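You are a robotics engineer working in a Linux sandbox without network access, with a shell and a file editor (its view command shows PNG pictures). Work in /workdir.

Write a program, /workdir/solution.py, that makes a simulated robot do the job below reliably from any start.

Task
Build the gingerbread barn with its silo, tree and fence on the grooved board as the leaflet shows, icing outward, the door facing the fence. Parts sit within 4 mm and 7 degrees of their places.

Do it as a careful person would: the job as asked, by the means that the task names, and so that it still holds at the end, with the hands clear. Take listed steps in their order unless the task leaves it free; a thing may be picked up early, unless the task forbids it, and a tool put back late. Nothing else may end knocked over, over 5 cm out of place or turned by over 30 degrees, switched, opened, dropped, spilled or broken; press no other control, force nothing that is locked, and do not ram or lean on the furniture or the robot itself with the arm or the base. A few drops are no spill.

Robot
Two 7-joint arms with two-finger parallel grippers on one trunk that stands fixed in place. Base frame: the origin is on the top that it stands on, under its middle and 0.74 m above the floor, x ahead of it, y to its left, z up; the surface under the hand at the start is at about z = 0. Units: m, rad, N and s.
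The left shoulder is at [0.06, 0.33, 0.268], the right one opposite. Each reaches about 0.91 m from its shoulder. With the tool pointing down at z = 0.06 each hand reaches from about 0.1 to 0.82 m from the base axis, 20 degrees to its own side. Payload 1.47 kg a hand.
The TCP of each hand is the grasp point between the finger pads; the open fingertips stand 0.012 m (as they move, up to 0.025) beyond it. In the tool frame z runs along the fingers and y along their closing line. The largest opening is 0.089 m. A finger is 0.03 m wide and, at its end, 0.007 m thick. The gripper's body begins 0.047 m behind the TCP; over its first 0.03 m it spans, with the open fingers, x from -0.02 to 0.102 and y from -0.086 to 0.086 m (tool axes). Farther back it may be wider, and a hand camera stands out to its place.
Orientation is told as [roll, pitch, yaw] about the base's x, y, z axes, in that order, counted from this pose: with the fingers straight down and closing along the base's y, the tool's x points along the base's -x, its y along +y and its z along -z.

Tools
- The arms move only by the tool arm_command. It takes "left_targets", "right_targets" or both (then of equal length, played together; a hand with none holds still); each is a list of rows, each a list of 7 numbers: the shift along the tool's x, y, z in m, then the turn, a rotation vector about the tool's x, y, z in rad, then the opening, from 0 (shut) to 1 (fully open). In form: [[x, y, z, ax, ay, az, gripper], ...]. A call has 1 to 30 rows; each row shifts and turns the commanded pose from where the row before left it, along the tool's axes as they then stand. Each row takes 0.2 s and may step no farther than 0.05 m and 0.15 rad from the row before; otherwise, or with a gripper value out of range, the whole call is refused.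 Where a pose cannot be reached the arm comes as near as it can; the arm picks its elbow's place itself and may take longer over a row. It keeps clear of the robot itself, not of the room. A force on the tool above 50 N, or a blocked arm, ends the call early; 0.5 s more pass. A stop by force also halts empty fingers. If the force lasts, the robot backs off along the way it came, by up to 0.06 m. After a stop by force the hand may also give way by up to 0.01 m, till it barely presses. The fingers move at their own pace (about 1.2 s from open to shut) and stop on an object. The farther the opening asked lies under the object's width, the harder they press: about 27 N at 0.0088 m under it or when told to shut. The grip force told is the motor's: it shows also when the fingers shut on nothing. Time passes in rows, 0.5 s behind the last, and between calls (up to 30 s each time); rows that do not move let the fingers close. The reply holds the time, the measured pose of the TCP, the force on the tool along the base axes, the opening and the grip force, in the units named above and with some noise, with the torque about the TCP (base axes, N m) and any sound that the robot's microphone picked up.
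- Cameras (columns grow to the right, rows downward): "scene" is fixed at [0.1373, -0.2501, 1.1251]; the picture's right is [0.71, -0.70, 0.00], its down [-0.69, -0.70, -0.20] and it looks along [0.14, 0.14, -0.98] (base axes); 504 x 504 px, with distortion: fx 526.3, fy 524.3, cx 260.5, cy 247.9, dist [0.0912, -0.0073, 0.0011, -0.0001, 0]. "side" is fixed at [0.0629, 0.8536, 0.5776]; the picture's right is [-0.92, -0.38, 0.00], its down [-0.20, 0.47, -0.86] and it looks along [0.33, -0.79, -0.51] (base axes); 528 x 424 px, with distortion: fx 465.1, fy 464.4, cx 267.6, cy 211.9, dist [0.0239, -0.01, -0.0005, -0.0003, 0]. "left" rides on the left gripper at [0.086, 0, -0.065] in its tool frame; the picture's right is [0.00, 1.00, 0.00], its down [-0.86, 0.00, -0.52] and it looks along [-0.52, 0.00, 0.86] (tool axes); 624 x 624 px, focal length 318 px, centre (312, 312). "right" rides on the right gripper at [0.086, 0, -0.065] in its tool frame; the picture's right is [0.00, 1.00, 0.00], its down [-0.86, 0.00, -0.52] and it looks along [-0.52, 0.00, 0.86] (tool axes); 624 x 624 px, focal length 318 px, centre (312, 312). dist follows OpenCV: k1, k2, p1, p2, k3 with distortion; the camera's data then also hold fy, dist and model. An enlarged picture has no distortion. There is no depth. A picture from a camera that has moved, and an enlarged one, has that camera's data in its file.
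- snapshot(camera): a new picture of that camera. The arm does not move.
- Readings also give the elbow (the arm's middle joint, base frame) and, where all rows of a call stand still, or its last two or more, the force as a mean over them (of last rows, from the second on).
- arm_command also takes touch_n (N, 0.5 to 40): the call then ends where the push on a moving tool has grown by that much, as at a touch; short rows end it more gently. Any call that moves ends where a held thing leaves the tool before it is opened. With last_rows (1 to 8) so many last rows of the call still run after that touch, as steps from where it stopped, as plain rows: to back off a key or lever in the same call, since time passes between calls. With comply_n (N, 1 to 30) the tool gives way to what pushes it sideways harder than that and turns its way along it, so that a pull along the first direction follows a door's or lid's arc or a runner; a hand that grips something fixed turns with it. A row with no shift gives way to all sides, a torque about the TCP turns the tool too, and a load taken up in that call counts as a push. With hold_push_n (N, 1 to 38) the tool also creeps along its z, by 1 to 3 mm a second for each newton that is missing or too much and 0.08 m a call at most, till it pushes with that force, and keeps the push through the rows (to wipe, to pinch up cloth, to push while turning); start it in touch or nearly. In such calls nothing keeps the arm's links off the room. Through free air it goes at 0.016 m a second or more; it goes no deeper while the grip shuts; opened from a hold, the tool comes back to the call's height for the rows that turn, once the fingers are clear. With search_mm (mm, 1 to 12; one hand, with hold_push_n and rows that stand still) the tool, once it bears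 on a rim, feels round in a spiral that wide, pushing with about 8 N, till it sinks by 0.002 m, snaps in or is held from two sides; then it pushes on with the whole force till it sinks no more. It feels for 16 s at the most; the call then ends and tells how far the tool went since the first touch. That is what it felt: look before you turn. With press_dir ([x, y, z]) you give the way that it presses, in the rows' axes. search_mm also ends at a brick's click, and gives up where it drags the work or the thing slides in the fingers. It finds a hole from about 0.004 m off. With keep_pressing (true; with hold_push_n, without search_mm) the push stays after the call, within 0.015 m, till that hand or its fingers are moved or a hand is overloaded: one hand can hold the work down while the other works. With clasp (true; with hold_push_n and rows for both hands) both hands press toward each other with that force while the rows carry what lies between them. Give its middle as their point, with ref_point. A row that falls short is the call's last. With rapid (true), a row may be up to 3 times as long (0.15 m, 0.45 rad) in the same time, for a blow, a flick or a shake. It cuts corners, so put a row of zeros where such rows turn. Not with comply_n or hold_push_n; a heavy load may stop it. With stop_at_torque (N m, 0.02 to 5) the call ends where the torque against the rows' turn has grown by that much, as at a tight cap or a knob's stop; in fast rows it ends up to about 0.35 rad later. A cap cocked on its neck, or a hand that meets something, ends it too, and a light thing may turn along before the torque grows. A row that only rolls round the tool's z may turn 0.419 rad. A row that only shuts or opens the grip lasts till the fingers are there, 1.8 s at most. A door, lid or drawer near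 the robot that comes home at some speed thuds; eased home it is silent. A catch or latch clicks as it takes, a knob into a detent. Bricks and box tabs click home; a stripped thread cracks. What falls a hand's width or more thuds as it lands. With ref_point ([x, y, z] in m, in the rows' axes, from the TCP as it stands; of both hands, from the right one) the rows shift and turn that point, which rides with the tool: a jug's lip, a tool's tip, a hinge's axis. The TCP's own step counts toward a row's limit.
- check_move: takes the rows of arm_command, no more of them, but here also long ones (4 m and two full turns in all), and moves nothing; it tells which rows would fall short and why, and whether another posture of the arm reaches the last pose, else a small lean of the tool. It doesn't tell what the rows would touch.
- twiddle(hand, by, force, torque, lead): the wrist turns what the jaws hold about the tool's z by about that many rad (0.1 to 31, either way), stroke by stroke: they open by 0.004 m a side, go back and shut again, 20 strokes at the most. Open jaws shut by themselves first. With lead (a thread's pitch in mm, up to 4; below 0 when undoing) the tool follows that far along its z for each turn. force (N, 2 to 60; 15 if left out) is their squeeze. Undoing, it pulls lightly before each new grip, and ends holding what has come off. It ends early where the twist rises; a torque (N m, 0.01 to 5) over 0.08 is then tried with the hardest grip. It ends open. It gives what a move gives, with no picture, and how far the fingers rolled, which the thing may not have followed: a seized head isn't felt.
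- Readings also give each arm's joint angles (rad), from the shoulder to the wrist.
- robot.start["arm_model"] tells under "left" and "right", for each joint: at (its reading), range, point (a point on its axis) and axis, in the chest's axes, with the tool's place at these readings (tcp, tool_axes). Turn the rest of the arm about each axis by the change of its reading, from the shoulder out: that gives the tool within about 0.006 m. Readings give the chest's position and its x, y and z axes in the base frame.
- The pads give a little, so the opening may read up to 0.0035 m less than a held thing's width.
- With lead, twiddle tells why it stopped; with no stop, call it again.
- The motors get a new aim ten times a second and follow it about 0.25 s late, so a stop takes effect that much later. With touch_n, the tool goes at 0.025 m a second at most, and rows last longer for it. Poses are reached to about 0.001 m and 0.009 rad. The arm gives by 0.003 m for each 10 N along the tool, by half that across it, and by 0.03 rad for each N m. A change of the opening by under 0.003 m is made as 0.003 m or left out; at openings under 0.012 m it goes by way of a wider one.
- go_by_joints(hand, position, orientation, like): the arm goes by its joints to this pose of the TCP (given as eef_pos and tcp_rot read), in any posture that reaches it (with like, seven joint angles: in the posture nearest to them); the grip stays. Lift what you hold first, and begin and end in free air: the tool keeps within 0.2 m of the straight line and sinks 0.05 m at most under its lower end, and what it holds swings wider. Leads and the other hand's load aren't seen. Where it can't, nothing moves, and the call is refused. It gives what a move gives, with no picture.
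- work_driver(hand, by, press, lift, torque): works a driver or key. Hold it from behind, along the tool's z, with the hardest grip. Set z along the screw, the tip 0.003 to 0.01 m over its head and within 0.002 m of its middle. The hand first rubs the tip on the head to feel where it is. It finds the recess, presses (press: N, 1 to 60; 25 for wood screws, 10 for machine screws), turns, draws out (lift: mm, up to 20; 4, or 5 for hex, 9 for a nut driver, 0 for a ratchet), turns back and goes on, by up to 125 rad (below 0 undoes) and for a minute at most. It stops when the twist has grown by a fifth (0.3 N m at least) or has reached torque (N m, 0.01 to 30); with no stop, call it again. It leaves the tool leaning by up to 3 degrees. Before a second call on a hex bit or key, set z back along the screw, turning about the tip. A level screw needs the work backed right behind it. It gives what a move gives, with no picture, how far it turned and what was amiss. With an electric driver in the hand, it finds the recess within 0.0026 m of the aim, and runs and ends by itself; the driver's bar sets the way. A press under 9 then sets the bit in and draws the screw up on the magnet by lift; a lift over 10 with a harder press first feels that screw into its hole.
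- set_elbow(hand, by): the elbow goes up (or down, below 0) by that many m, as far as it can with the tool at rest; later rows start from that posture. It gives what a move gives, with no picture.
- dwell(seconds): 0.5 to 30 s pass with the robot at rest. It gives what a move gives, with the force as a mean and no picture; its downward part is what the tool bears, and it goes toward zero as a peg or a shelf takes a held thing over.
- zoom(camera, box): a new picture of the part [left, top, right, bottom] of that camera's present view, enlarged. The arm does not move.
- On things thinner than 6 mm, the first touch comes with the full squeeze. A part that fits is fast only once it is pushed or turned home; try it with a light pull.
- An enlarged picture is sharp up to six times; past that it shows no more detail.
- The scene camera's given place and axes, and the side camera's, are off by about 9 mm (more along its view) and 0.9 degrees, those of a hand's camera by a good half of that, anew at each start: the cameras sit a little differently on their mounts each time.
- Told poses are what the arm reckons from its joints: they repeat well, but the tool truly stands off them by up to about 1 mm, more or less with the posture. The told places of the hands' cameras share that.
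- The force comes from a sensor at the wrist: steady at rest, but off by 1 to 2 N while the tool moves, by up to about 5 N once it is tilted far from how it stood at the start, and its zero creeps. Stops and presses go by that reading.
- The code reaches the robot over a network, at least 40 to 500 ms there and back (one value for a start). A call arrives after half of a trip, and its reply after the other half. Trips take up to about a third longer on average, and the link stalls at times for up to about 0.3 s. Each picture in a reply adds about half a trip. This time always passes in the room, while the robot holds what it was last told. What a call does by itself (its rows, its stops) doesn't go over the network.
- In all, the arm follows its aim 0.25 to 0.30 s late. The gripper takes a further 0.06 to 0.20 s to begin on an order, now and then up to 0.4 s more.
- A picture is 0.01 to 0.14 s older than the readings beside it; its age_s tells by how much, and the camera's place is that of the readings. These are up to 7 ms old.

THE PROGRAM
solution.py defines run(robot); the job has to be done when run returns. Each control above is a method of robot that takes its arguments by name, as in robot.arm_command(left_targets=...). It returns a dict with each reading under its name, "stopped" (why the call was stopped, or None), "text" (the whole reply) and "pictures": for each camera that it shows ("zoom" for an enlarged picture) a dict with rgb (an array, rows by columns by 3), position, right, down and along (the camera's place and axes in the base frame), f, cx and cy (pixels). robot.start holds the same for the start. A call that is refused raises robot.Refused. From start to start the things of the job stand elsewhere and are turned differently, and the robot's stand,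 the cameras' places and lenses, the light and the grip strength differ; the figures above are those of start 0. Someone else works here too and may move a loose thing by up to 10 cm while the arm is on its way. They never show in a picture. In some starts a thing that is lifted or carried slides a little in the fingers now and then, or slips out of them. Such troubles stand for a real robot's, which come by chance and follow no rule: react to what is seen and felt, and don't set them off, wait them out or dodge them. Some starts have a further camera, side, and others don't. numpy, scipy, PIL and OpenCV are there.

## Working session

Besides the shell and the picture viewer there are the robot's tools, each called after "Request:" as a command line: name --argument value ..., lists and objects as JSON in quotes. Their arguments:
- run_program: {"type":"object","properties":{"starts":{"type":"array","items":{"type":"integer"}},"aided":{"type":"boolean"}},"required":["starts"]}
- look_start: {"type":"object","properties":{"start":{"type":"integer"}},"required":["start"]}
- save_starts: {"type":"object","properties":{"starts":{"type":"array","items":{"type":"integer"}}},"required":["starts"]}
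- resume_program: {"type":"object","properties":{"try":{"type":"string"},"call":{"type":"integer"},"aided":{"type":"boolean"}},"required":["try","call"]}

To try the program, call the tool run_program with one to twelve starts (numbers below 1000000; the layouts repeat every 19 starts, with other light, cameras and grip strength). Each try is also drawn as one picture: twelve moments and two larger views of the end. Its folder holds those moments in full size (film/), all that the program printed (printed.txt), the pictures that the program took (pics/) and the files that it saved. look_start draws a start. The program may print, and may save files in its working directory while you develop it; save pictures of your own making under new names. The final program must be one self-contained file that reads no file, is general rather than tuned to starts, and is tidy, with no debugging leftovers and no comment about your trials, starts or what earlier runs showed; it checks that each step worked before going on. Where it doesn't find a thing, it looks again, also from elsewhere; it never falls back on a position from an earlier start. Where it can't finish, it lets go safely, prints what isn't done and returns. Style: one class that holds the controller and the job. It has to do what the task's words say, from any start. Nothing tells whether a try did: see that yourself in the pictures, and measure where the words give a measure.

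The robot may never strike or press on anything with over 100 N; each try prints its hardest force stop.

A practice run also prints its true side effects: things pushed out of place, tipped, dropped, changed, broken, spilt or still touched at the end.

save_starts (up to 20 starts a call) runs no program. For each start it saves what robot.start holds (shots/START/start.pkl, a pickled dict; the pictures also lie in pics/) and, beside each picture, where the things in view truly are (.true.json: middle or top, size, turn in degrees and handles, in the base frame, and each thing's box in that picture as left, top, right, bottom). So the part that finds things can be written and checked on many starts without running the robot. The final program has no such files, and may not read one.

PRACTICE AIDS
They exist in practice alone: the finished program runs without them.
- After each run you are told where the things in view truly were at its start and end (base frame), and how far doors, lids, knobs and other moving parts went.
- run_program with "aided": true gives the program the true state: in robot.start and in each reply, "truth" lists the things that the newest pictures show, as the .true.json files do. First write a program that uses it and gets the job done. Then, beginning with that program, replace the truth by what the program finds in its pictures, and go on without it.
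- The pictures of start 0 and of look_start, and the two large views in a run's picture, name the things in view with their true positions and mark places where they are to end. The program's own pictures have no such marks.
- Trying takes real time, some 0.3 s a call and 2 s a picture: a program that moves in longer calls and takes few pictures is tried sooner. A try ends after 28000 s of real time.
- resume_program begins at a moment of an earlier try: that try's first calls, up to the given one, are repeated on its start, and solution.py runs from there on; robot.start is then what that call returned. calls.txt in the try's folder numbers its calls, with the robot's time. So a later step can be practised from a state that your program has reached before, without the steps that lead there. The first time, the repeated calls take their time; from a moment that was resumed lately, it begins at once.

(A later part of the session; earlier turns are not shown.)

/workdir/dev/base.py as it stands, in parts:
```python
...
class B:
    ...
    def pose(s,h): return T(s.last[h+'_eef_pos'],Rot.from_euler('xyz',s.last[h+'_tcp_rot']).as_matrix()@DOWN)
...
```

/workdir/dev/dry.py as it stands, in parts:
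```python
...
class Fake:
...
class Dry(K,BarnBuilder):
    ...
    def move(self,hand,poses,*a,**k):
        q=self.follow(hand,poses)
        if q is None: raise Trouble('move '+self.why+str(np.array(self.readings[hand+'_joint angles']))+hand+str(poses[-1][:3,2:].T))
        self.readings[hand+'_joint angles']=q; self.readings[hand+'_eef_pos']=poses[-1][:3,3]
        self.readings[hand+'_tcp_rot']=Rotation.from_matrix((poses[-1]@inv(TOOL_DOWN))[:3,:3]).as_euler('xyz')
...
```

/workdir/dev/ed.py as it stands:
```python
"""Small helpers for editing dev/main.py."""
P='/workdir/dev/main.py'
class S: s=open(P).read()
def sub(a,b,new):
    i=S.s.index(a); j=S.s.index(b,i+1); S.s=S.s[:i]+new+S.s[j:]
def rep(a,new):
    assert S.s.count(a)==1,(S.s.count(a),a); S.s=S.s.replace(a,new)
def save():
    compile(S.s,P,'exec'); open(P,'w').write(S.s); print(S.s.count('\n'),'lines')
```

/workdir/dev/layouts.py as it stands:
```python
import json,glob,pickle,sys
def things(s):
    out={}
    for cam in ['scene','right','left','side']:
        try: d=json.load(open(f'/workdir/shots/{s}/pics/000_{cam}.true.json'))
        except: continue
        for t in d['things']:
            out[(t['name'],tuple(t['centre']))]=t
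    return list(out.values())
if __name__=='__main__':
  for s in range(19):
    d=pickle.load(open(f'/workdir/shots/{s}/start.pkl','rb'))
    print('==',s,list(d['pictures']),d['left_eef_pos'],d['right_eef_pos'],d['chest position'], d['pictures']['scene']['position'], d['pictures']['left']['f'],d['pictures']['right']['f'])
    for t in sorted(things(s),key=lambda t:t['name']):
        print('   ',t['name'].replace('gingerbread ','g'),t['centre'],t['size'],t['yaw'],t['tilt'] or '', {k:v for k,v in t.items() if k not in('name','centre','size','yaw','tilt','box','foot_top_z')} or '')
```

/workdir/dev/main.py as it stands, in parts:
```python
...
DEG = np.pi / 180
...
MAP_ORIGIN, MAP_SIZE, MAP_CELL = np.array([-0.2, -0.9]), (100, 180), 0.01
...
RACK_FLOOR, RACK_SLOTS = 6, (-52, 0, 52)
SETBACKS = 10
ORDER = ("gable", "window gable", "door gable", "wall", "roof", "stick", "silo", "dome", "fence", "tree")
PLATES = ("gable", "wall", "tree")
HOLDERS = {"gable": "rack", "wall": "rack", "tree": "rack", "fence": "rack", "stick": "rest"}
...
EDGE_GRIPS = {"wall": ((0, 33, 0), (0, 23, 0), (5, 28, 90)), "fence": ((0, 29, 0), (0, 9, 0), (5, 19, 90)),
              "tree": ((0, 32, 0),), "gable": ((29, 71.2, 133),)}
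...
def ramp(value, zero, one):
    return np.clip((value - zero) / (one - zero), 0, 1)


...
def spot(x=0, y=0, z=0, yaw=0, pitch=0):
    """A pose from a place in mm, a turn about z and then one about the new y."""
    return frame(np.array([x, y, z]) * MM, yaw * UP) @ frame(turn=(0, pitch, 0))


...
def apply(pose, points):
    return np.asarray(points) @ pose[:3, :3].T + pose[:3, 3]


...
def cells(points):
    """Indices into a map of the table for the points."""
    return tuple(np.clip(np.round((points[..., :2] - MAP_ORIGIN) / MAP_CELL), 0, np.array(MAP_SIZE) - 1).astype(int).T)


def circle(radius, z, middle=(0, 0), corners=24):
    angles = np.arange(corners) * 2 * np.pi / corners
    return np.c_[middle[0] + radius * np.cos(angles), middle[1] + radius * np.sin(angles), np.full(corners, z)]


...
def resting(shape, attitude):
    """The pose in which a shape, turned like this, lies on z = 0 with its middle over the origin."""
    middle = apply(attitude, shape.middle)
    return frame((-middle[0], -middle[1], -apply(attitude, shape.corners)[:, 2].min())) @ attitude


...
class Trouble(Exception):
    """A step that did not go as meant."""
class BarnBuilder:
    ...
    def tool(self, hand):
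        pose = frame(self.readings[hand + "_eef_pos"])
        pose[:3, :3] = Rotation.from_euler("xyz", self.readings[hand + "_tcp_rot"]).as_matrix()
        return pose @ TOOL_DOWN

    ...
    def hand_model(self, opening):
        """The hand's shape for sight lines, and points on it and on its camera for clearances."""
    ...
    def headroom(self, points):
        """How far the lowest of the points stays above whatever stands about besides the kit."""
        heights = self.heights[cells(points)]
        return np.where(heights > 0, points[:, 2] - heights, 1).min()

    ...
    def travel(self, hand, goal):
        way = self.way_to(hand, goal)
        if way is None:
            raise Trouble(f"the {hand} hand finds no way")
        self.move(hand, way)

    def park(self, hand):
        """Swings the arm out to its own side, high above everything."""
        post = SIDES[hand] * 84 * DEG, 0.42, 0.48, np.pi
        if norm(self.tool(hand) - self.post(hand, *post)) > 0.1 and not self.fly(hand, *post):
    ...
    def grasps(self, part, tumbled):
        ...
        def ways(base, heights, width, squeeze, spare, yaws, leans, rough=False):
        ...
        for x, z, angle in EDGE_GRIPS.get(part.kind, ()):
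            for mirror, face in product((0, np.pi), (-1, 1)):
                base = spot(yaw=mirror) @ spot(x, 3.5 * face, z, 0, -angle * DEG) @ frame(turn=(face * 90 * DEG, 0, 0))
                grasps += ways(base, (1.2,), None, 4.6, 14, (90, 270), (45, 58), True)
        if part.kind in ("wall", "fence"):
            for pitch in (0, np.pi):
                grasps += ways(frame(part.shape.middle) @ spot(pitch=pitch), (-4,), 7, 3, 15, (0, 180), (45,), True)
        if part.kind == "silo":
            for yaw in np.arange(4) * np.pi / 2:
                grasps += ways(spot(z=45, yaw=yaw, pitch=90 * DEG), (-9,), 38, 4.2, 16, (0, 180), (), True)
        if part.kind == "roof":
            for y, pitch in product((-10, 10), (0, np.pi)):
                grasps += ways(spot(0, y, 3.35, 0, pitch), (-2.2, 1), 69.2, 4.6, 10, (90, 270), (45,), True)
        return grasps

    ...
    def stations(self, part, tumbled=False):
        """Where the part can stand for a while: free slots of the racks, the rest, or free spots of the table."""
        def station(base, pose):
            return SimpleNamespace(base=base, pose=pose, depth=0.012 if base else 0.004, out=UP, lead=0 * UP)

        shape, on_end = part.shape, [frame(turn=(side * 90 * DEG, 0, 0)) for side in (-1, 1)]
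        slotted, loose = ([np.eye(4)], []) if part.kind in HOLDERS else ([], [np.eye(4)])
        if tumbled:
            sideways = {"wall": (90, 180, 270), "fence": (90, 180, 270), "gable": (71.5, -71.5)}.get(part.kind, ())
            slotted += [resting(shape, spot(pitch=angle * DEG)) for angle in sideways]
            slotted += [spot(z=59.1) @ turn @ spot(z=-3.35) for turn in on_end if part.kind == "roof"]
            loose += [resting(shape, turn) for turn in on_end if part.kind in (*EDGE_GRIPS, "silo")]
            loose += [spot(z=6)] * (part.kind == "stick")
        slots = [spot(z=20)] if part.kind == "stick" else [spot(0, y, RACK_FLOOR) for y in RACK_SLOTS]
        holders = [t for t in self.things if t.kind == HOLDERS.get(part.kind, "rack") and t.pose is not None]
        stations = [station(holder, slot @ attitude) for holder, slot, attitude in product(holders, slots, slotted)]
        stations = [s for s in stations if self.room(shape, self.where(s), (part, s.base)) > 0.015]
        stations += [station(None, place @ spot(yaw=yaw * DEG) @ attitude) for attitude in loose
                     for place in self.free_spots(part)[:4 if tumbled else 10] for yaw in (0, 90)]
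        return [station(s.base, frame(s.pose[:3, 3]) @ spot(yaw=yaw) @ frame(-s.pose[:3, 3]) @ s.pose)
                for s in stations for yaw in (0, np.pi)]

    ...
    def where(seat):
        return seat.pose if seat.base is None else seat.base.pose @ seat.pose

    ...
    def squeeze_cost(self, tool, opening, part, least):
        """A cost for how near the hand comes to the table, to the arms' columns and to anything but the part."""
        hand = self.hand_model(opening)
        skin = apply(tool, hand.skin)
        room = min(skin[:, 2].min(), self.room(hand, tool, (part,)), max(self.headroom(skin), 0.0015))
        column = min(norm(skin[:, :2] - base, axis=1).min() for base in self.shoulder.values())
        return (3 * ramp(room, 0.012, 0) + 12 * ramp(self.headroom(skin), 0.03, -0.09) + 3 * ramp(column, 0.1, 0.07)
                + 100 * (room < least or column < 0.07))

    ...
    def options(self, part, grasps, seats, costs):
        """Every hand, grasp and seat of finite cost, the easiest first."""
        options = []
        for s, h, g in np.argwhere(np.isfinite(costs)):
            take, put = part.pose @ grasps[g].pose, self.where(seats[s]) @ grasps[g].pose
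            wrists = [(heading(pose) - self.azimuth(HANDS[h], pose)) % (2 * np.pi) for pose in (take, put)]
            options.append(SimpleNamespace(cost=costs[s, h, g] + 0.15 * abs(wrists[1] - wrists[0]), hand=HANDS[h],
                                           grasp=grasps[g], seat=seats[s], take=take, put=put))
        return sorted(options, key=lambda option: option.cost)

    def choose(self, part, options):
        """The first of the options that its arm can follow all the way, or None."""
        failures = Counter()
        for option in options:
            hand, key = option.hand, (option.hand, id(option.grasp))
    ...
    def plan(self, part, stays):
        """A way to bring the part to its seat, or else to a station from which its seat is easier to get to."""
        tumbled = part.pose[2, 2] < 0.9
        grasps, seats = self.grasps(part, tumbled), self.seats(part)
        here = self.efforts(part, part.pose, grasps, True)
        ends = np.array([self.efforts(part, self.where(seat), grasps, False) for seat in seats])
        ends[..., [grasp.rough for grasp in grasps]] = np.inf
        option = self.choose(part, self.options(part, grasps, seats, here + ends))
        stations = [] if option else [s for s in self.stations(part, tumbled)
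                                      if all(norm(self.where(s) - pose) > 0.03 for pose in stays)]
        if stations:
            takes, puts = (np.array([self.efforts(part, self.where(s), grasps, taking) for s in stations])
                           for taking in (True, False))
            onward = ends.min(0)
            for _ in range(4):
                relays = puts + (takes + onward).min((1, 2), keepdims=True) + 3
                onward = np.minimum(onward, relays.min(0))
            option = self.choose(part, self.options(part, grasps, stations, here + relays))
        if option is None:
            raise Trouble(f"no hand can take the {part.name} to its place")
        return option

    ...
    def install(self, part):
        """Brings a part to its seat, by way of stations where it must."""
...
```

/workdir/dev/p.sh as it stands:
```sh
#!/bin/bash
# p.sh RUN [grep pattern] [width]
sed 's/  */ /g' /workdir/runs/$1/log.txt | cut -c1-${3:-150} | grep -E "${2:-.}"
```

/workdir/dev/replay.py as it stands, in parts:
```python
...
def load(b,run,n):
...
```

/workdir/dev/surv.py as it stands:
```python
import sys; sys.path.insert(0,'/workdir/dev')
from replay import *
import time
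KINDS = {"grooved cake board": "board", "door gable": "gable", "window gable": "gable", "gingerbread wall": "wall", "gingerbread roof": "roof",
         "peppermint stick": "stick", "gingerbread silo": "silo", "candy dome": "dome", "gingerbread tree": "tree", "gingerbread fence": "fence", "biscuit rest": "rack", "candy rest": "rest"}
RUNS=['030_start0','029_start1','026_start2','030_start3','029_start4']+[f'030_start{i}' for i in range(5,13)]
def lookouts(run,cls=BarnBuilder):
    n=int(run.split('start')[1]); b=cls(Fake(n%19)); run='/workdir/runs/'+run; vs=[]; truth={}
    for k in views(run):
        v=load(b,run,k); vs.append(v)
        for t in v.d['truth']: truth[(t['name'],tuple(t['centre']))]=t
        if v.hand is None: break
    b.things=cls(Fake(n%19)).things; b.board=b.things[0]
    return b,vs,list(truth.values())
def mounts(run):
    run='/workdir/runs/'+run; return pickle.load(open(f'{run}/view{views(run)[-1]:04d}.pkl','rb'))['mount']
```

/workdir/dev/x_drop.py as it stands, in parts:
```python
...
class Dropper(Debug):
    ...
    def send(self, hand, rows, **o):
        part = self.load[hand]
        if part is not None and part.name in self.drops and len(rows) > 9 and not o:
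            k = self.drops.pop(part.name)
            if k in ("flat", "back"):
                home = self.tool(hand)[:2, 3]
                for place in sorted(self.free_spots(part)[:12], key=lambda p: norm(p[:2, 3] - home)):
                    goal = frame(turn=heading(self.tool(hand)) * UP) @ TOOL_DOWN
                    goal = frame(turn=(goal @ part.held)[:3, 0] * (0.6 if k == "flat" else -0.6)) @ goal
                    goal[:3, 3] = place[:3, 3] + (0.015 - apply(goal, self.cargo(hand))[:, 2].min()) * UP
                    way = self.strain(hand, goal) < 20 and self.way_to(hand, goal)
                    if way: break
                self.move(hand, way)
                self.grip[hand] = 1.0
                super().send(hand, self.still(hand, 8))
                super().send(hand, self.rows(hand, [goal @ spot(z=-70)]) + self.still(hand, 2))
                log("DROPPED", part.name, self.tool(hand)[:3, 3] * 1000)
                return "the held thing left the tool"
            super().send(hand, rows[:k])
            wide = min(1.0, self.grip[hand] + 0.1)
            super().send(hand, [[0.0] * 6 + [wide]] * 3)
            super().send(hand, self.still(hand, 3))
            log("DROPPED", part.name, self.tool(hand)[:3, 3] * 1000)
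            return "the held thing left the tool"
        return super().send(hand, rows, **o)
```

View /workdir/runs/042_start5/film.png

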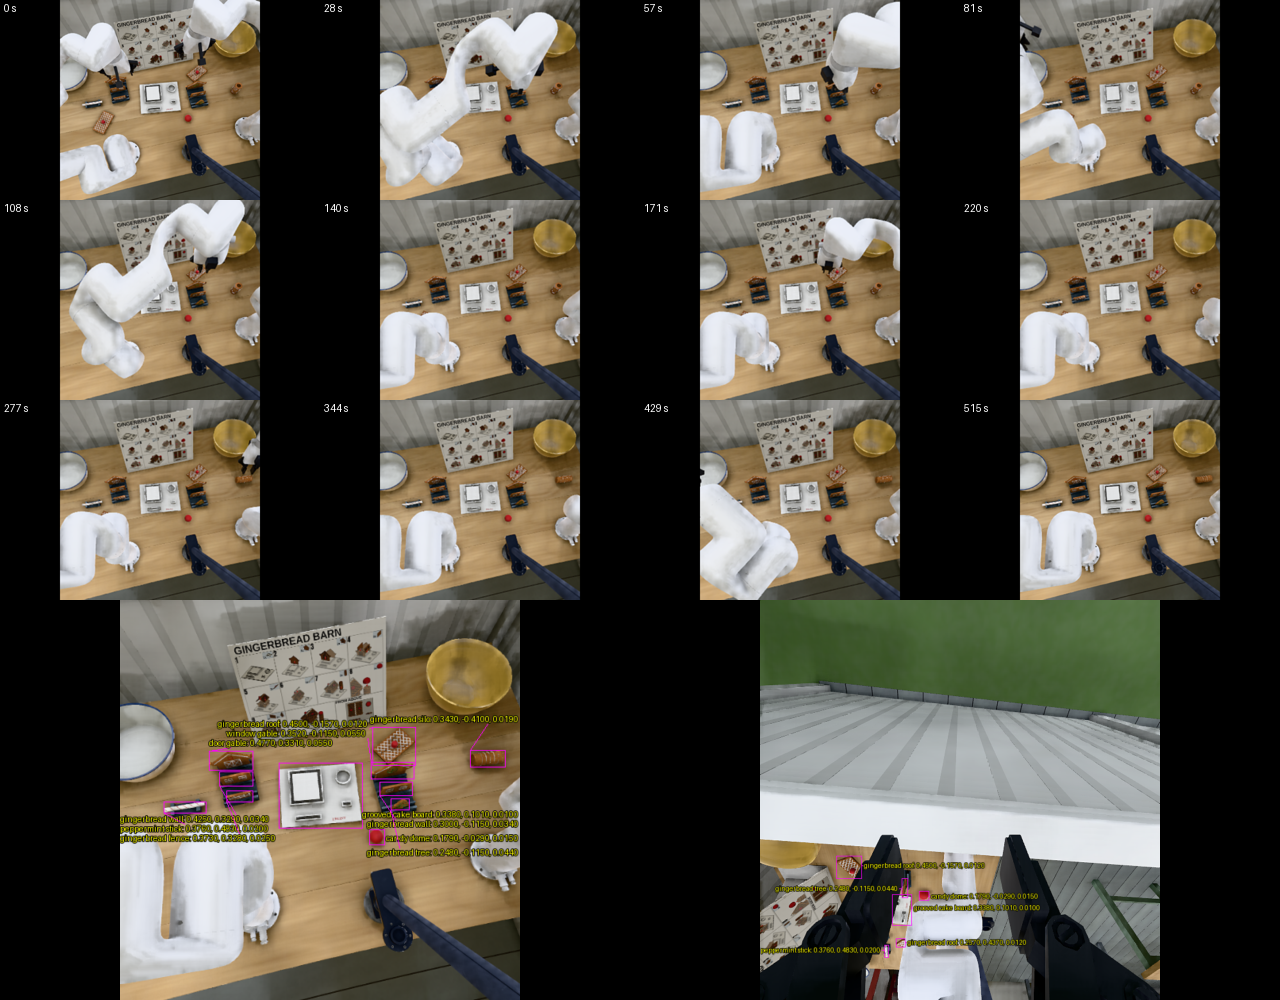

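```bash
cd /workdir; cat runs/04[01]_start*/log.txt runs/039_start*/log.txt | grep " plan " | awk '{print $(NF-1), $4, $5}' | sort -n -r | head -14 | tr '\n' ';'; echo; ls runs/042_start5/*.pkl | grep state; cat dev/dry.py | head -70
```

```text
21.55 silo right;19.08 stick left;18.78 stick left;18.75 stick left;18.66 stick left;17.7 stick left;17.59 stick left;17.57 stick left;15.76 door gable;13.65 fence left;13.61 door gable;11.42 window gable;11.36 roof left;11.32 fence right;
runs/042_start5/state0123_silo.pkl
runs/042_start5/state0139_survey.pkl
runs/042_start5/state0192_silo.pkl
runs/042_start5/state0198_survey.pkl
runs/042_start5/state0250_silo.pkl
"""Offline dry run of the planner with a kinematic stand-in for the arms."""
import sys,os; sys.path.insert(0,'/workdir/dev'); os.chdir('/tmp')
exec(open('/workdir/dev/main.py').read()+open('/workdir/dev/debug.py').read())
exec("class K:\n"+open('/workdir/dev/kin2.txt').read())
from layouts import things
class Fake:
    Refused=KeyError
    def __init__(s,n): s.start=pickle.load(open(f'/workdir/shots/{n}/start.pkl','rb')); s.n=0
class Dry(K,BarnBuilder):
    out=[]
    def note(self,*w):
        if w[0]=='plan': self.out.append(f"{w[1][:4]}:{w[2][0]}{w[3] or ''}/{w[4]:.1f}"+(f"@{w[5]:.0f}" if w[5] else ''))
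    def follow(self,hand,poses):
        q=np.array(self.readings[hand+'_joint angles']); last=self.tool(hand)
        for row in self.rows(hand,poses,0.08,0.4):
            last=last@frame(row[:3],row[3:6])
            q=q*[1,1,0.8,1,1,1,1]
            q=self.joints_for(hand,last,q)
            if q is None: self.why='ik'; return None
            skin=apply(last,self.hand_model(30).skin[::4])
            for c,r in [(b,0.065) for b in self.shoulder.values()]+[(np.array([-0.03,0]),0.05)]:
                if ((norm(skin[:,:2]-c,axis=1)<r)&(skin[:,2]<0.4)).any(): self.why='base'; return None
        return q
    def can_reach(self,hand,poses): self.robot.n+=1; return self.follow(hand,poses) is not None
    def move(self,hand,poses,*a,**k):
        q=self.follow(hand,poses)
        if q is None: raise Trouble('move '+self.why+str(np.array(self.readings[hand+'_joint angles']))+hand+str(poses[-1][:3,2:].T))
        self.readings[hand+'_joint angles']=q; self.readings[hand+'_eef_pos']=poses[-1][:3,3]
        self.readings[hand+'_tcp_rot']=Rotation.from_matrix((poses[-1]@inv(TOOL_DOWN))[:3,:3]).as_euler('xyz')
    def go_by_joints(self,hand,az,r,h,w):
        p=self.post(hand,az,r,h,w); q=self.joints_for(hand,p,np.array([-SIDES[hand]*az,-0.3,0,1.8,0,1.3,SIDES[hand]*(w-np.pi)]))
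        if q is None: self.out.append('nofly'); return False
        self.Q.append(q)
        self.readings[hand+'_joint angles']=q; self.readings[hand+'_eef_pos']=p[:3,3]; self.readings[hand+'_tcp_rot']=[0,0,heading(p)]
        return True
    Q=[]
    def look(self,hand,*a): self.looks+=1; return 1
    def adjust_mount(self,hand,views): self.out.append(f"cal{len(views)}")
    def pick(self,hand,part,grasp):
        self.travel(hand,part.pose@grasp.pose@spot(z=-80)); self.move(hand,[part.pose@grasp.pose]); part.held=inv(grasp.pose); part.pose=part.base=None; self.load[hand]=part; part.grasp=grasp; part.tried.append(grasp.pose)
        self.move(hand,[frame(0.02*UP)@self.tool(hand)])
    def place(self,hand,seat):
        part=self.load[hand]; g=self.where(seat)@inv(part.held); self.travel(hand,self.hover(g,seat)); self.move(hand,[g])
        part.pose,part.base=self.where(seat),seat.base; part.seat=seat if seat.base is self.board else None; return True
    def set_opening(self,*a): pass
    def inspect(self,*a): return True
    def refine(self,*a): return True
    def trim(self,*a): return 1
for n in map(int,sys.argv[1:]) if sys.argv[1:] else range(19):
    b=Dry(Fake(n)); b.out=[]; b.looks=0; t0=time.time()
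    from_truth(b,things(n))
    for t in b.things: t.read=True
    try:
        for h in HANDS: b.climb(h)
        for h in HANDS: b.calibrate(h)
        for name in ORDER:
            for part in [t for t in b.things if t.name==name]: b.install(part)
    except Trouble as e: b.out.append('!!'+str(e)+' '+'>'.join(f.name+str(f.lineno) for f in traceback.extract_tb(e.__traceback__)[1:]))
    print(n,' '.join(b.out),f"({b.robot.n} checks, {time.time()-t0:.0f}s)",flush=True)

Q=np.array(Dry.Q); print(Q.min(0),Q.max(0),Q.mean(0))
```

```bash
cd /workdir; cat > dev/hmap.py <<'E'
"""hmap.py state.pkl... : draws the height maps"""
import sys,pickle
files=sys.argv[1:]; exec(open('/workdir/dev/main.py').read())
ims=[]
for f in files:
    s=pickle.load(open(f,'rb')); h=s['heights']
    im=cv2.applyColorMap(np.uint8(np.clip(h/0.36,0,1)*255),cv2.COLORMAP_JET); im[h==0]=40
    im=cv2.resize(im[::-1,::-1],None,fx=3,fy=3,interpolation=cv2.INTER_NEAREST)
    for t in s['things']:
        if t.pose is not None:
            i,j=(t.pose[:2,3]-MAP_ORIGIN)/MAP_CELL; cv2.circle(im,(int((179-j)*3),int((99-i)*3)),3,(255,255,255),-1)
    for y in (-0.6,-0.5,0,0.5): j=int((179-(y+0.9)/0.01)*3); cv2.line(im,(j,0),(j,10),(255,255,255))
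    ims.append(im)
while len(ims)%2: ims.append(ims[0]*0)
cv2.imwrite('/tmp/m.png',np.vstack([np.hstack(ims[i:i+2]) for i in range(0,len(ims),2)]))
E
python3 dev/hmap.py runs/042_start5/state0123_silo.pkl runs/042_start5/state0192_silo.pkl $(ls runs/040_start3{0,1}/state*stick.pkl) $(ls runs/042_start14/state*stick.pkl|head -1) $(ls runs/042_start10/state*tree.pkl|head -1); grep -l "plan stick left [0-9]* 1[5-9]" runs/0{39,40,41,42}*/log.txt | tr '\n' ' '; grep -h "plan silo" runs/040*/log.txt
```

```text
runs/039_start25/log.txt runs/039_start28/log.txt runs/039_start30/log.txt [382 t=853.1] plan silo right 0 0.02371 0
[358 t=775.4] plan silo right 0 0.3252 0
[370 t=787.7] plan silo right 0 0.02822 0
[482 t=962.4] plan silo right 0 0.01334 0
[369 t=903.4] plan silo right 0 1.305 15
[417 t=919.2] plan silo right 0 0.009517 0
[368 t=842.3] plan silo right 0 0.02266 0
[481 t=989.1] plan silo right 0 1.987 15
[373 t=876.8] plan silo left 0 1.729 15
```

View /tmp/m.png

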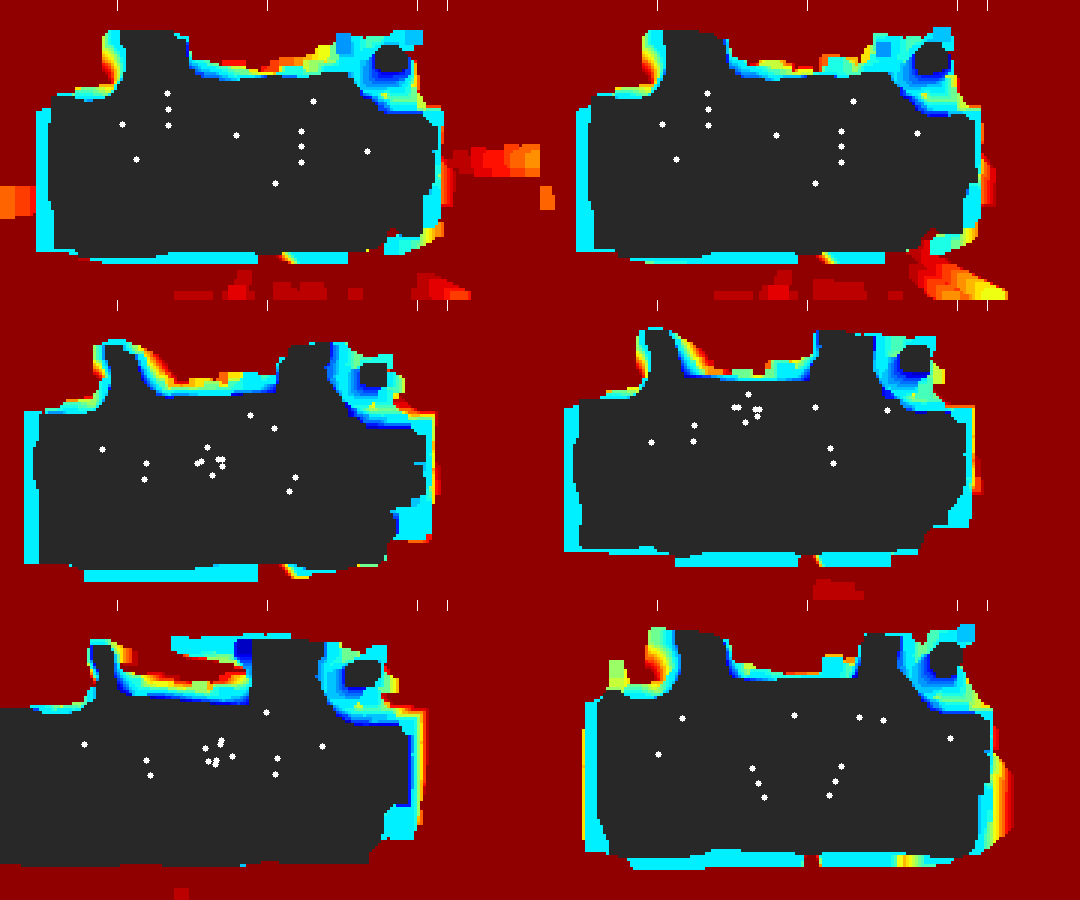

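```bash
cd /workdir; cat > dev/drystate.py <<'E'
"""Dry run from a saved state. usage: state.pkl layout name"""
import sys
f,n,name=sys.argv[1],int(sys.argv[2]),sys.argv[3]; sys.argv=sys.argv[:1]
import os; f=os.path.abspath(f)
exec(open('/workdir/dev/dry.py').read().split("for n in map(int")[0])
class D(Dry):
    def choose(self,part,options):
        o=super().choose(part,options)
        if o:
            sk=self.hand_model(o.grasp.opening).skin
            print(o.hand,'cost %.1f'%o.cost,'take z',o.take[:3,2],'head',round(self.headroom(apply(o.take,sk)),3),round(self.headroom(apply(o.take@spot(z=-90),sk)),3),'put',o.put[:3,3],o.put[:3,2],'part z',self.where(o.seat)[:3,2])
        return o
b=D(Fake(n)); b.out=[]; b.looks=0
s=pickle.load(open(f,'rb')); s.pop('start'); s.pop('shapes'); b.__dict__.update(s)
for t in b.things: t.shape=b.shapes[t.kind]
t0=time.time()
try: b.install([t for t in b.things if t.name==name and not t.seat][0])
except Trouble as e: print('!!',e)
print(b.out,round(time.time()-t0))
E
python3 dev/drystate.py runs/042_start5/state0192_silo.pkl 5 silo; sed -n 196,200p runs/042_start5/calls.txt | cut -c1-200
```

```text
right cost 18.1 take z [ 0.05  0.7  -0.72] head -0.25 -0.245 put [0.37 0.03 0.08] [ 0.57 -0.42 -0.7 ] part z [-0.01 -0.    1.  ]
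['silo:r/18.1'] 2
196 389.9 s check_move
197 390.0 s check_move
198 394.2 s arm_command
199 395.1 s arm_command
200 396.2 s arm_command
```

```bash
cd /workdir; python3 - <<'E'
import sys; sys.path.insert(0,'dev')
from ed import *
rep("""            raise Trouble(f"the {hand} hand finds no way")
        self.move(hand, way)
""","""            raise Trouble(f"the {hand} hand finds no way")
        if self.headroom(apply(goal, self.hand_model(40).skin)) > 0:
            return self.move(hand, way)
        self.move(hand, way[:-1])
        self.move(hand, way[-1:], touch_n=8)
""")
rep("""        return (3 * ramp(room, 0.012, 0) + 12 * ramp(self.headroom(skin), 0.03, -0.09) + 3 * ramp(column, 0.1, 0.07)
                + 100 * (room < least or column < 0.07))""",
"""        buried = np.mean(skin[:, 2] < self.heights[cells(skin)])
        return (3 * ramp(room, 0.012, 0) + 12 * ramp(self.headroom(skin), 0.03, -0.09) + 80 * buried
                + 3 * ramp(column, 0.1, 0.07) + 100 * (room < least or column < 0.07))""")
rep("""        option = self.choose(part, self.options(part, grasps, seats, here + ends))
        stations = [] if option else [s for s in self.stations(part, tumbled)
                                      if all(norm(self.where(s) - pose) > 0.03 for pose in stays)]
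        if stations:
""","""        options = self.options(part, grasps, seats, here + ends)
        option = self.choose(part, [option for option in options if option.cost < EASY])
        if option:
            return option
        options = [option for option in options if option.cost >= EASY]
        stations = [s for s in self.stations(part, tumbled) if all(norm(self.where(s) - pose) > 0.03 for pose in stays)]
        if stations:
""")
rep("""            option = self.choose(part, self.options(part, grasps, stations, here + relays))
        if option is None:""","""            options += self.options(part, grasps, stations, here + relays)
        option = self.choose(part, options)
        if option is None:""")
rep('''        """Every hand, grasp and seat of finite cost, the easiest first."""''','''        """Every hand, grasp and seat of finite cost."""''')
rep("""        return sorted(options, key=lambda option: option.cost)

    def choose(self, part, options):
        \"\"\"The first of the options that its arm can follow all the way, or None.\"\"\"
        failures = Counter()
        for option in options:""","""        return options

    def choose(self, part, options):
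        \"\"\"The easiest of the options that its arm can follow all the way, or None.\"\"\"
        failures = Counter()
        for option in sorted(options, key=lambda option: option.cost):""")
rep("SETBACKS = 10\n","SETBACKS = 10\nEASY = 14\n")
save()
E
python3 dev/drystate.py runs/042_start5/state0192_silo.pkl 5 silo; python3 dev/dry.py 2>&1 | cut -c1-250
```

```text
1558 lines
right cost 26.5 take z [ 0.03  0.49 -0.87] head -0.174 -0.181 put [0.36 0.02 0.08] [ 0.86 -0.1  -0.49] part z [-0.01 -0.    1.  ]
['silo:r/26.5'] 7
0 cal6 cal6 wind:r/0.4 door:l/0.1 wall:l/0.3 wall:l/1.3@20 roof:r/3.3@28 roof:r/3.7@28 stic:l/2.9 silo:r/0.0 dome:r/2.3 fenc:l/4.0@12 tree:l/2.4 (64 checks, 6s)
1 cal6 cal6 wind:r/0.5 door:l/0.3 wall:l/0.6 wall:r/2.0@20 roof:l/2.7@15 roof:r/4.9@28 stic:l/4.3 silo:r/2.0@15 dome:r/5.3@28 fenc:l/3.9@12 tree:r/3.3 (62 checks, 5s)
2 cal4 cal6 wind:l/10.8@50 door:l/3.5@20 wall:l/3.4 wall:r/6.5@40 roof:r/2.1 roof:r/4.6@28 stic:l/8.0 silo:r2/9.6@45 dome:r/4.4@15 fenc:r/3.8@12 tree:r/4.4@20 (66 checks, 6s)
3 cal6 cal6 wind:r/0.2 door:l/1.8 wall:r/4.3 wall:l/1.4@20 roof:l/2.5@15 roof:l/3.3@28 stic:l/3.0 silo:r/0.0 dome:r/2.3 fenc:l/7.6@25 tree:r/2.3 (62 checks, 6s)
4 cal6 cal6 wind:r/0.3 door:l/0.3 wall:l/0.6 wall:r/1.7@20 roof:l/2.1 roof:l/4.1@15 stic:l/3.0 silo:l/1.8@15 dome:l/4.7@15 fenc:l/3.1 tree:l/2.0 (64 checks, 6s)
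5 cal6 cal6 wind:l/0.4 door:l/0.1 wall:l/0.3 wall:l/1.2@20 roof:l/2.4@15 roof:l/3.1@15 stic:l/3.0 silo:r/1.2@15 dome:r/2.2 fenc:l/3.4 tree:r/2.0 (62 checks, 6s)
6 cal6 cal6 wind:r/0.1 door:l/0.4 wall:l32/5.5@40 wall:r/1.4@20 roof:l/2.1 roof:r/5.1@28 stic:l/2.9 silo:r/1.5@15 dome:r/3.8@15 fenc:l/5.6@25 tree:r/2.6 (78 checks, 6s)
7 cal6 cal6 wind:r/0.1 door:l/1.9@20 wall:r/3.0 wall:r/1.3@20 roof:l/2.2 roof:r/3.5@28 stic:l/3.1 silo:l/1.9 dome:r/2.2 fenc:r/9.5@12 tree:r/2.3 (64 checks, 6s)
8 cal6 cal6 wind:l/0.3 door:l/0.4 wall:l/2.2 wall:r/1.6@20 roof:l/2.2 roof:r/6.1@28 stic:l/3.0 silo:l/1.7@15 dome:l/2.2 fenc:l/5.6@25 tree:l/2.1 (62 checks, 7s)
9 cal6 cal6 wind:r/0.6 door:l/2.9@20 wall:r/4.7 wall:l/1.4@20 roof:l/2.1 roof:r2/3.3@28 stic:l/3.2 silo:r/0.8 dome:r/3.1 fenc:l/10.4@25 tree:l/2.1 (65 checks, 6s)
10 cal6 cal6 wind:l/0.4 door:r/0.3 wall:r/1.1 wall:l/1.3@20 roof:l/2.2 roof:r/2.1 stic:l/3.0 silo:r/0.0 dome:r/2.2 fenc:r/3.8 tree:l/1.9 (62 checks, 6s)
11 cal6 cal6 wind:l/0.5 door:l/4.1@20 wall:l/5.0@40 wall:l/1.2@20 roof:l/2.2 roof:l/5.9@28 stic:l/4.4 silo:l/0.0 dome:l/2.2 fenc:l/13.7@25 fenc:r/4.1 tree:l/2.0 (66 checks, 7s)
12 cal6 cal6 wind:l/0.3 door:l/0.1 wall:l/0.3 wall:l/1.1@20 roof:r/2.3 roof:l/3.7@15 stic:l/3.1 silo:r/0.3 dome:l/2.2 fenc:l/4.1 tree:r/2.0 (68 checks, 7s)
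13 cal6 cal6 wind:l/0.1 door:l/0.7 wall:l/5.4@40 wall:l/1.3@20 roof:l/2.4@15 roof:l/2.6@15 stic:l/3.0 silo:r/0.0 dome:l/2.2 fenc:l/6.5@25 tree:r/3.6 (71 checks, 7s)
14 cal6 cal6 wind:r/0.2 door:l/0.3 wall:l/6.5@40 wall:r/1.1@20 roof:l/2.4@15 roof:r/5.3@28 stic:l/3.0 silo:r/0.9 dome:r/3.2 fenc:l/6.0@25 tree:r/5.8 (62 checks, 6s)
15 cal6 cal6 wind:l/0.4 door:l/0.6 wall:l/0.3 wall:l/1.2@20 roof:l/2.1 roof:r1/2.1 stic:l/2.9 silo:r/0.0 dome:l/2.2 fenc:l/9.1 fenc:r/3.6 tree:r/1.9 (71 checks, 7s)
16 cal6 cal6 wind:r/0.1 door:l/0.2 wall:l/0.2 wall:r/1.4@20 roof:l/2.3@15 roof:r/2.4@15 stic:l/3.0 silo:r/1.2@15 dome:r/2.3 fenc:l/3.2 tree:l/2.1 (64 checks, 7s)
17 cal6 cal6 wind:r/0.8 door:l/0.3 wall:r/2.7 wall:l/1.4@20 roof:l/2.2 roof:r3/3.7@28 stic:l/3.5 silo:r/0.0 dome:r/2.3 fenc:l/5.7@25 tree:r/2.1 (69 checks, 6s)
18 cal6 cal6 wind:l/0.5 door:l/0.1 wall:l/0.3 wall:r/1.2@20 roof:r8/6.5@28 roof:l/4.7@15 stic:l/2.9 silo:l/0.0 dome:l/2.6 fenc:l/5.2 tree:r/1.9 (66 checks, 6s)
[-2.88 -0.53 -0.    1.38 -0.    1.67 -2.76] [ 1.58 -0.04  0.    1.95  0.    1.83  2.94] [-0.18 -0.2  -0.    1.59  0.    1.75 -0.03]
```

```bash
cd /workdir; python3 - <<'E'
import sys; sys.path.insert(0,'dev')
from ed import *
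rep("""            for yaw in np.arange(4) * np.pi / 2:
                grasps += ways(spot(z=45, yaw=yaw, pitch=90 * DEG), (-9,), 38, 4.2, 16, (0, 180), (), True)
""","""            grasps += ways(spot(z=45, pitch=90 * DEG), (-9,), 38, 4.2, 16, (0, 180), (15,), True)
""")
rep("""            loose += [resting(shape, turn) for turn in on_end if part.kind in (*EDGE_GRIPS, "silo")]
            loose += [spot(z=6)] * (part.kind == "stick")
""","""            loose += [resting(shape, turn) for turn in on_end if part.kind in EDGE_GRIPS]
            loose += {"stick": [spot(z=6)], "silo": [resting(shape, spot(pitch=-90 * DEG))]}.get(part.kind, [])
""")
save()
E
python3 dev/drystate.py runs/042_start5/state0192_silo.pkl 5 silo; python3 dev/drylie.py silo 8 | cut -c1-200;  python3 dev/drylie.py wall,tree 6 | cut -c1-200
```

```text
1557 lines
right cost 9.0 take z [-0.   -0.01 -1.  ] head 0.017 0.107 put [ 0.33 -0.35  0.03] [ 0.  0. -1.] part z [-0. -1.  0.]
right cost 4.5 take z [ 0.    0.5  -0.87] head 0.098 -0.075 put [0.36 0.02 0.08] [ 0.86 -0.1  -0.49] part z [-0.01 -0.    1.  ]
['silo:r/9.0', 'silo:r/4.5'] 8
silo 0 16 [ 0.19 -0.3 ] !!no hand can take the silo to its place (6s)
silo 1 8 [ 0.53 -0.2 ] r/4.6 (3s)
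silo 2 15 [ 0.43 -0.26] r/6.1 (3s)
silo 3 15 [ 0.48 -0.15] r/4.5 (3s)
silo 4 13 [ 0.47 -0.19] l/4.4 (2s)
silo 5 12 [ 0.41 -0.24] r/4.6 (3s)
silo 6 8 [ 0.55 -0.11] r/8.0 l/4.4 (9s)
silo 7 17 [ 0.35 -0.5 ] r/4.6 (3s)
wall 0 16 [0.24 0.25] r8/20.9 r/12.0@40 r/0.2 (14s)
wall 1 8 [ 0.37 -0.24] r/12.4@40 l/0.5 (6s)
wall 2 15 [0.46 0.52] l/13.7@40 !!the left hand finds no way (7s)
wall 3 15 [ 0.16 -0.18] l/17.8 l/8.7 l/0.3 (13s)
wall 4 13 [0.38 0.53] l/12.1@40 l/0.3 (7s)
wall 5 12 [ 0.34 -0.2 ] l/17.0 l/7.7 l/0.3 (13s)
tree 0 16 [ 0.18 -0.21] l16/12.4 !!the left hand finds no way (3s)
tree 1 8 [ 0.32 -0.23] r/11.8 l/2.1 (3s)
tree 2 15 [ 0.14 -0.19] l/20.4 l/11.7 l/1.9 (6s)
tree 3 15 [ 0.05 -0.06] l32/24.8 r2/11.8 l/1.9 (6s)
tree 4 13 [0.02 0.04] !!no hand can take the tree to its place (3s)
tree 5 12 [ 0.17 -0.09] l/12.4 l/2.0 (3s)
```

```bash
cd /workdir; python3 - <<'E'
import sys; sys.path.insert(0,'dev')
from ed import *
rep("""        buried = np.mean(skin[:, 2] < self.heights[cells(skin)])
        return (3 * ramp(room, 0.012, 0) + 12 * ramp(self.headroom(skin), 0.03, -0.09) + 80 * buried
""","""        swept = np.vstack([skin, skin - 0.09 * tool[:3, 2]])
        buried = np.mean(swept[:, 2] < self.heights[cells(swept)])
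        return (3 * ramp(room, 0.012, 0) + 12 * ramp(self.headroom(swept), 0.03, -0.09) + 80 * buried
""")
save()
E
sed -i 's/self.free_spots(part)\[:12\]/self.free_spots(part)/' dev/x_drop.py
python3 dev/drystate.py runs/042_start5/state0192_silo.pkl 5 silo; python3 dev/dry.py 2>&1 | grep -c '!!'; for r in 0 8 4 10 14; do echo "== $r"; dev/p.sh 042_start$r "tracked|lies|plan|TROUBLE|SLID|gripped|lowered" 130 | tail -n 14 | cut -d' ' -f3- | cut -c1-75 | paste -sd'|' | cut -c1-900; done
```

```text
1558 lines
right cost 9.0 take z [-0.   -0.01 -1.  ] head 0.017 0.107 put [ 0.33 -0.3   0.03] [ 0.  0. -1.] part z [-0. -1.  0.]
right cost 4.5 take z [ 0.    0.5  -0.87] head 1.0 0.186 put [0.36 0.02 0.08] [ 0.86 -0.1  -0.49] part z [-0.01 -0.    1.  ]
['silo:r/9.0', 'silo:r/4.5'] 8
0
== 0
plan tree left 4 1.442 0|gripped tree 6.8 5.2|TROUBLE the left hand did not arrive (the held thing left the tool)|tracked tree 3 [0.82, 0.81, 0.81, 0.84, 0.82, 0.84] [132.78 -99.41 2.42]|lies tree [ 135.84 -100.08 3.57] [ 1.94 -999.93 12.05]|plan tree left 0 11.91 0|gripped tree 40.3 4.7|lowered tree 0 True -1.001 [-0. 0. 0.] [ 0.5 0.68 -1. ]|plan tree left 0 1.439 0|gripped tree 6.8 8.2|lowered tree 0 True 9.132 [0. 0. 0.] [-0.07 0.38 9.13]|lowered tree 1 True -0.9637 [-0.14 1.09 -0. ] [-0.91 -0.36 -0.96]
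== 8
lies fence [445.09 343.36 4.18] [ -8.6 999.95 -4.8 ]|plan fence left 0 35.92 0|gripped fence 36.8 5.3|lowered fence 0 True 0.5381 [0. 0. 0.] [ 0.12 0.54 -1.06]|plan fence left 0 28.45 0|gripped fence 36.4 5.8|lowered fence 0 True 0.8212 [-0. 0. 0.] [ 0.82 -0.11 0.02]|plan fence left 0 17.15 0|gripped fence 6.4 17.2|gripped fence 6.9 4.8|lowered fence 0 True -0.0259 [-0. 0. -0.] [ 0.14 -0.26 -0.03]|plan fence left 0 5.803 12|gripped fence 65.9 5.2|lowered fence 0 True 0.5246 [0. 0. 0.] [ 0.38 -0.37 0.52]
== 4
lies fence [301.41 441.72 25.01] [ -0.2 -2.03 1000. ]|plan fence left 0 3.557 0|gripped fence 65.7 5.2|lowered fence 0 True 9.188 [0. 0. 0.] [0.31 0.11 9.19]|lowered fence 1 True 10.16 [-0.06 -1.1 -0. ] [-0.78 -0.55 10.16]|lowered fence 2 True 9.714 [0.06 1.1 0. ] [ 1.14 -0.43 9.71]|lowered fence 3 True 8.7 [-0.99 -0.5 -0.01] [-0.17 0.56 8.7 ]|lowered fence 4 True 10.67 [ 0.92 -0.6 0. ] [-0.7 -1.45 10.67]|lowered fence 5 True 8.819 [-0.92 0.6 -0. ] [ 0.8 -0.05 8.82]|lowered fence 6 True 10.66 [0.99 0.49 0.01] [ 0.49 -0.96 10.66]|lowered fence 7 True 9.171 [-1.05 -1.59 -0.01] [-1.84 0.43 9.17]|lowered fence 8 True 10.12 [ 0.86 -1.7 -0. ] [-1.56 -1.38 10.12]|lowered fence 9 True 8.343 [-0.86 1.7 0. ] [1.84 1.09 8.34]|lowered fence 10 True -1.342 [1.05 1.59 0.01] [ 1.67 -0.11 -1.34]
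== 10
plan tree left 0 0.006455 0|gripped tree 6.8 6.6|TROUBLE the left hand did not arrive (the held thing left the tool)|tracked tree 3 [0.83, 0.83, 0.83, 0.83, 0.83, 0.46] [138.95 -73.28 40.27]|lies tree [139.3 -73.31 44.88] [ -3.16 -2.47 999.99]|plan tree left 0 0.004422 0|gripped tree 6.8 6.4|lowered tree 0 True -0.4974 [0. 0. 0.] [-0.27 -0.32 -0.5 ]
== 14
plan roof left 0 2.523 15|gripped roof 18.8 4.8|lowered roof 0 True -0.267 [0. 0. 0.] [ 0.21 0.65 -0.27]|plan roof right 0 5.005 28|gripped roof 18.8 5.3|lowered roof 0 True 0.7822 [0. 0. 0.] [ 0.11 -0.46 0.78]|plan stick left 0 2.951 0|gripped stick 11.2 11.2|TROUBLE the left hand did not arrive (the held thing left the tool)|tracked stick 3 [0.87, 0.88, 0.87, 0.88, 0.88, 0.88, 0.88, 0.69] [297.18 60|lies stick [297.45 601.8 25.3 ] [ -0.74 0.15 1000. ]|plan stick left 0 2.948 0|gripped stick 11.2 10.9|lowered stick 0 True 1.13 [0. 0. 0.] [ 0.39 -0.05 1.13]
```

```bash
cd /workdir; dev/p.sh 042_start4 "calib|refine (fence|board)|in hand|near seat|lowered|inspect|slide" 150 | tail -n 52 | head -24; dev/p.sh 042_start4 "in hand|near seat|lowered|inspect|refine board" 150 | tail -n 8; cat dev/boarderr.py | head -30
```

```text
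[209 t=383.0] in hand fence 0.8763 [-0.73 0.02 -0.66] [ 4.39 -4.96 -3.46]
[209 t=383.0] near seat 0.6934 [0.04 0.24 0. ] [0.08 1.34 0.02]
[211 t=385.0] slide fence -1 68.79 [26039.94 97000. ] -0.02941
[211 t=385.0] in hand fence 0.866 [-0.73 0.01 -0.66] [ 4.36 -4.94 -3.16]
[211 t=385.0] near seat 0.699 [-0.01 -0.14 0. ] [0.07 1.19 0.02]
[212 t=388.9] lowered fence 1 True 10.16 [-0.06 -1.1 -0. ] [-0.78 -0.55 10.16]
[214 t=390.2] slide fence -1 68.67 [22225.78 97000. ] -0.02941
[214 t=390.2] in hand fence 0.866 [-0.94 0.03 -0.63] [ 3.62 -9.44 -2.06]
[214 t=390.2] near seat 0.7253 [-0.06 -0.06 0. ] [0. 1.13 0.03]
[216 t=392.2] slide fence -1 67.9 [22462.51 97000. ] -0.02941
[216 t=392.2] in hand fence 0.866 [-0.93 0.04 -0.64] [ 3.56 -9.31 -1.92]
[216 t=392.2] near seat 0.7079 [0.07 0.18 0. ] [0.07 1.31 0.03]
[217 t=396.3] lowered fence 2 True 9.714 [0.06 1.1 0. ] [ 1.14 -0.43 9.71]
[219 t=397.6] slide fence -1 62.9 [ 9318.96 97000. ] -0.02941
[219 t=397.6] in hand fence 0.8763 [-1.06 0.08 -0.72] [ 1.07 -10.68 -0.23]
[219 t=397.6] near seat 0.7784 [-0.07 -0.1 0. ] [-0. 1.21 0.03]
[220 t=401.9] lowered fence 3 True 8.7 [-0.99 -0.5 -0.01] [-0.17 0.56 8.7 ]
[222 t=403.2] slide fence -2 63.64 [-10935.45 97000. ] -0.02941
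[222 t=403.2] in hand fence 0.875 [-1.17 0.12 -0.8 ] [ -0.64 -11.48 1.04]
[222 t=403.2] near seat 0.6793 [-0.21 -0.08 0. ] [-0.21 1.13 0.04]
[223 t=406.9] lowered fence 4 True 10.67 [ 0.92 -0.6 0. ] [-0.7 -1.45 10.67]
[225 t=408.2] slide fence -2 61.52 [-13734.63 97000. ] -0.02941
[225 t=408.2] in hand fence 0.913 [-1.36 0.13 -0.75] [ -0.32 -15.96 -0.17]
[225 t=408.2] near seat 0.7395 [-0.26 0.03 0. ] [-0.47 1.16 0.04]
[240 t=436.2] lowered fence 9 True 8.343 [-0.86 1.7 0. ] [1.84 1.09 8.34]
[242 t=437.5] in hand fence 0.9655 [-1.76 0.13 -0.75] [ -1.48 -24.15 0.78]
[242 t=437.5] near seat 0.6612 [-0.65 -0.28 0. ] [-0.71 0.94 0.07]
[243 t=443.9] lowered fence 10 True -1.342 [1.05 1.59 0.01] [ 1.67 -0.11 -1.34]
[247 t=448.1] near seat 0.8595 [ 0.9 -0.24 0. ] [0.19 0.7 0.07]
[247 t=448.1] inspect fence 0.9701 [ 0.75 0.12 -0.31] [-0.7 1.19 -1.88]
[263 t=478.2] refine board 0.8264 [-0.07 -0.69 -0.1 ] [-5.14 5.89 1.63]
[263 t=478.2] inspect fence 0.8705 [0.74 0.08 0.34] [4.83 0.2 0.57]
import sys; sys.path.insert(0,'/workdir/dev')
from surv import *
from layouts import things
for run in sys.argv[1:]:
    T=[t for t in things(int(run.split('start')[1])%19) if 'board' in t['name']][0]; out=[]
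    for f in sorted(glob.glob(f'/workdir/runs/{run}/state*.pkl'))[:13]:
        st=pickle.load(open(f,'rb')); p=st['things'][0].pose; e=(p[:3,3]-[*T['centre'][:2],0])*1000
        hand=min(HANDS,key=lambda h:norm(np.array(st['readings'][h+'_eef_pos'])-p[:3,3]))
        out.append(f"{hand[0]}({e[0]:.1f},{e[1]:.1f},{e[2]:.1f})")
    print(run[-2:],' '.join(out))
```

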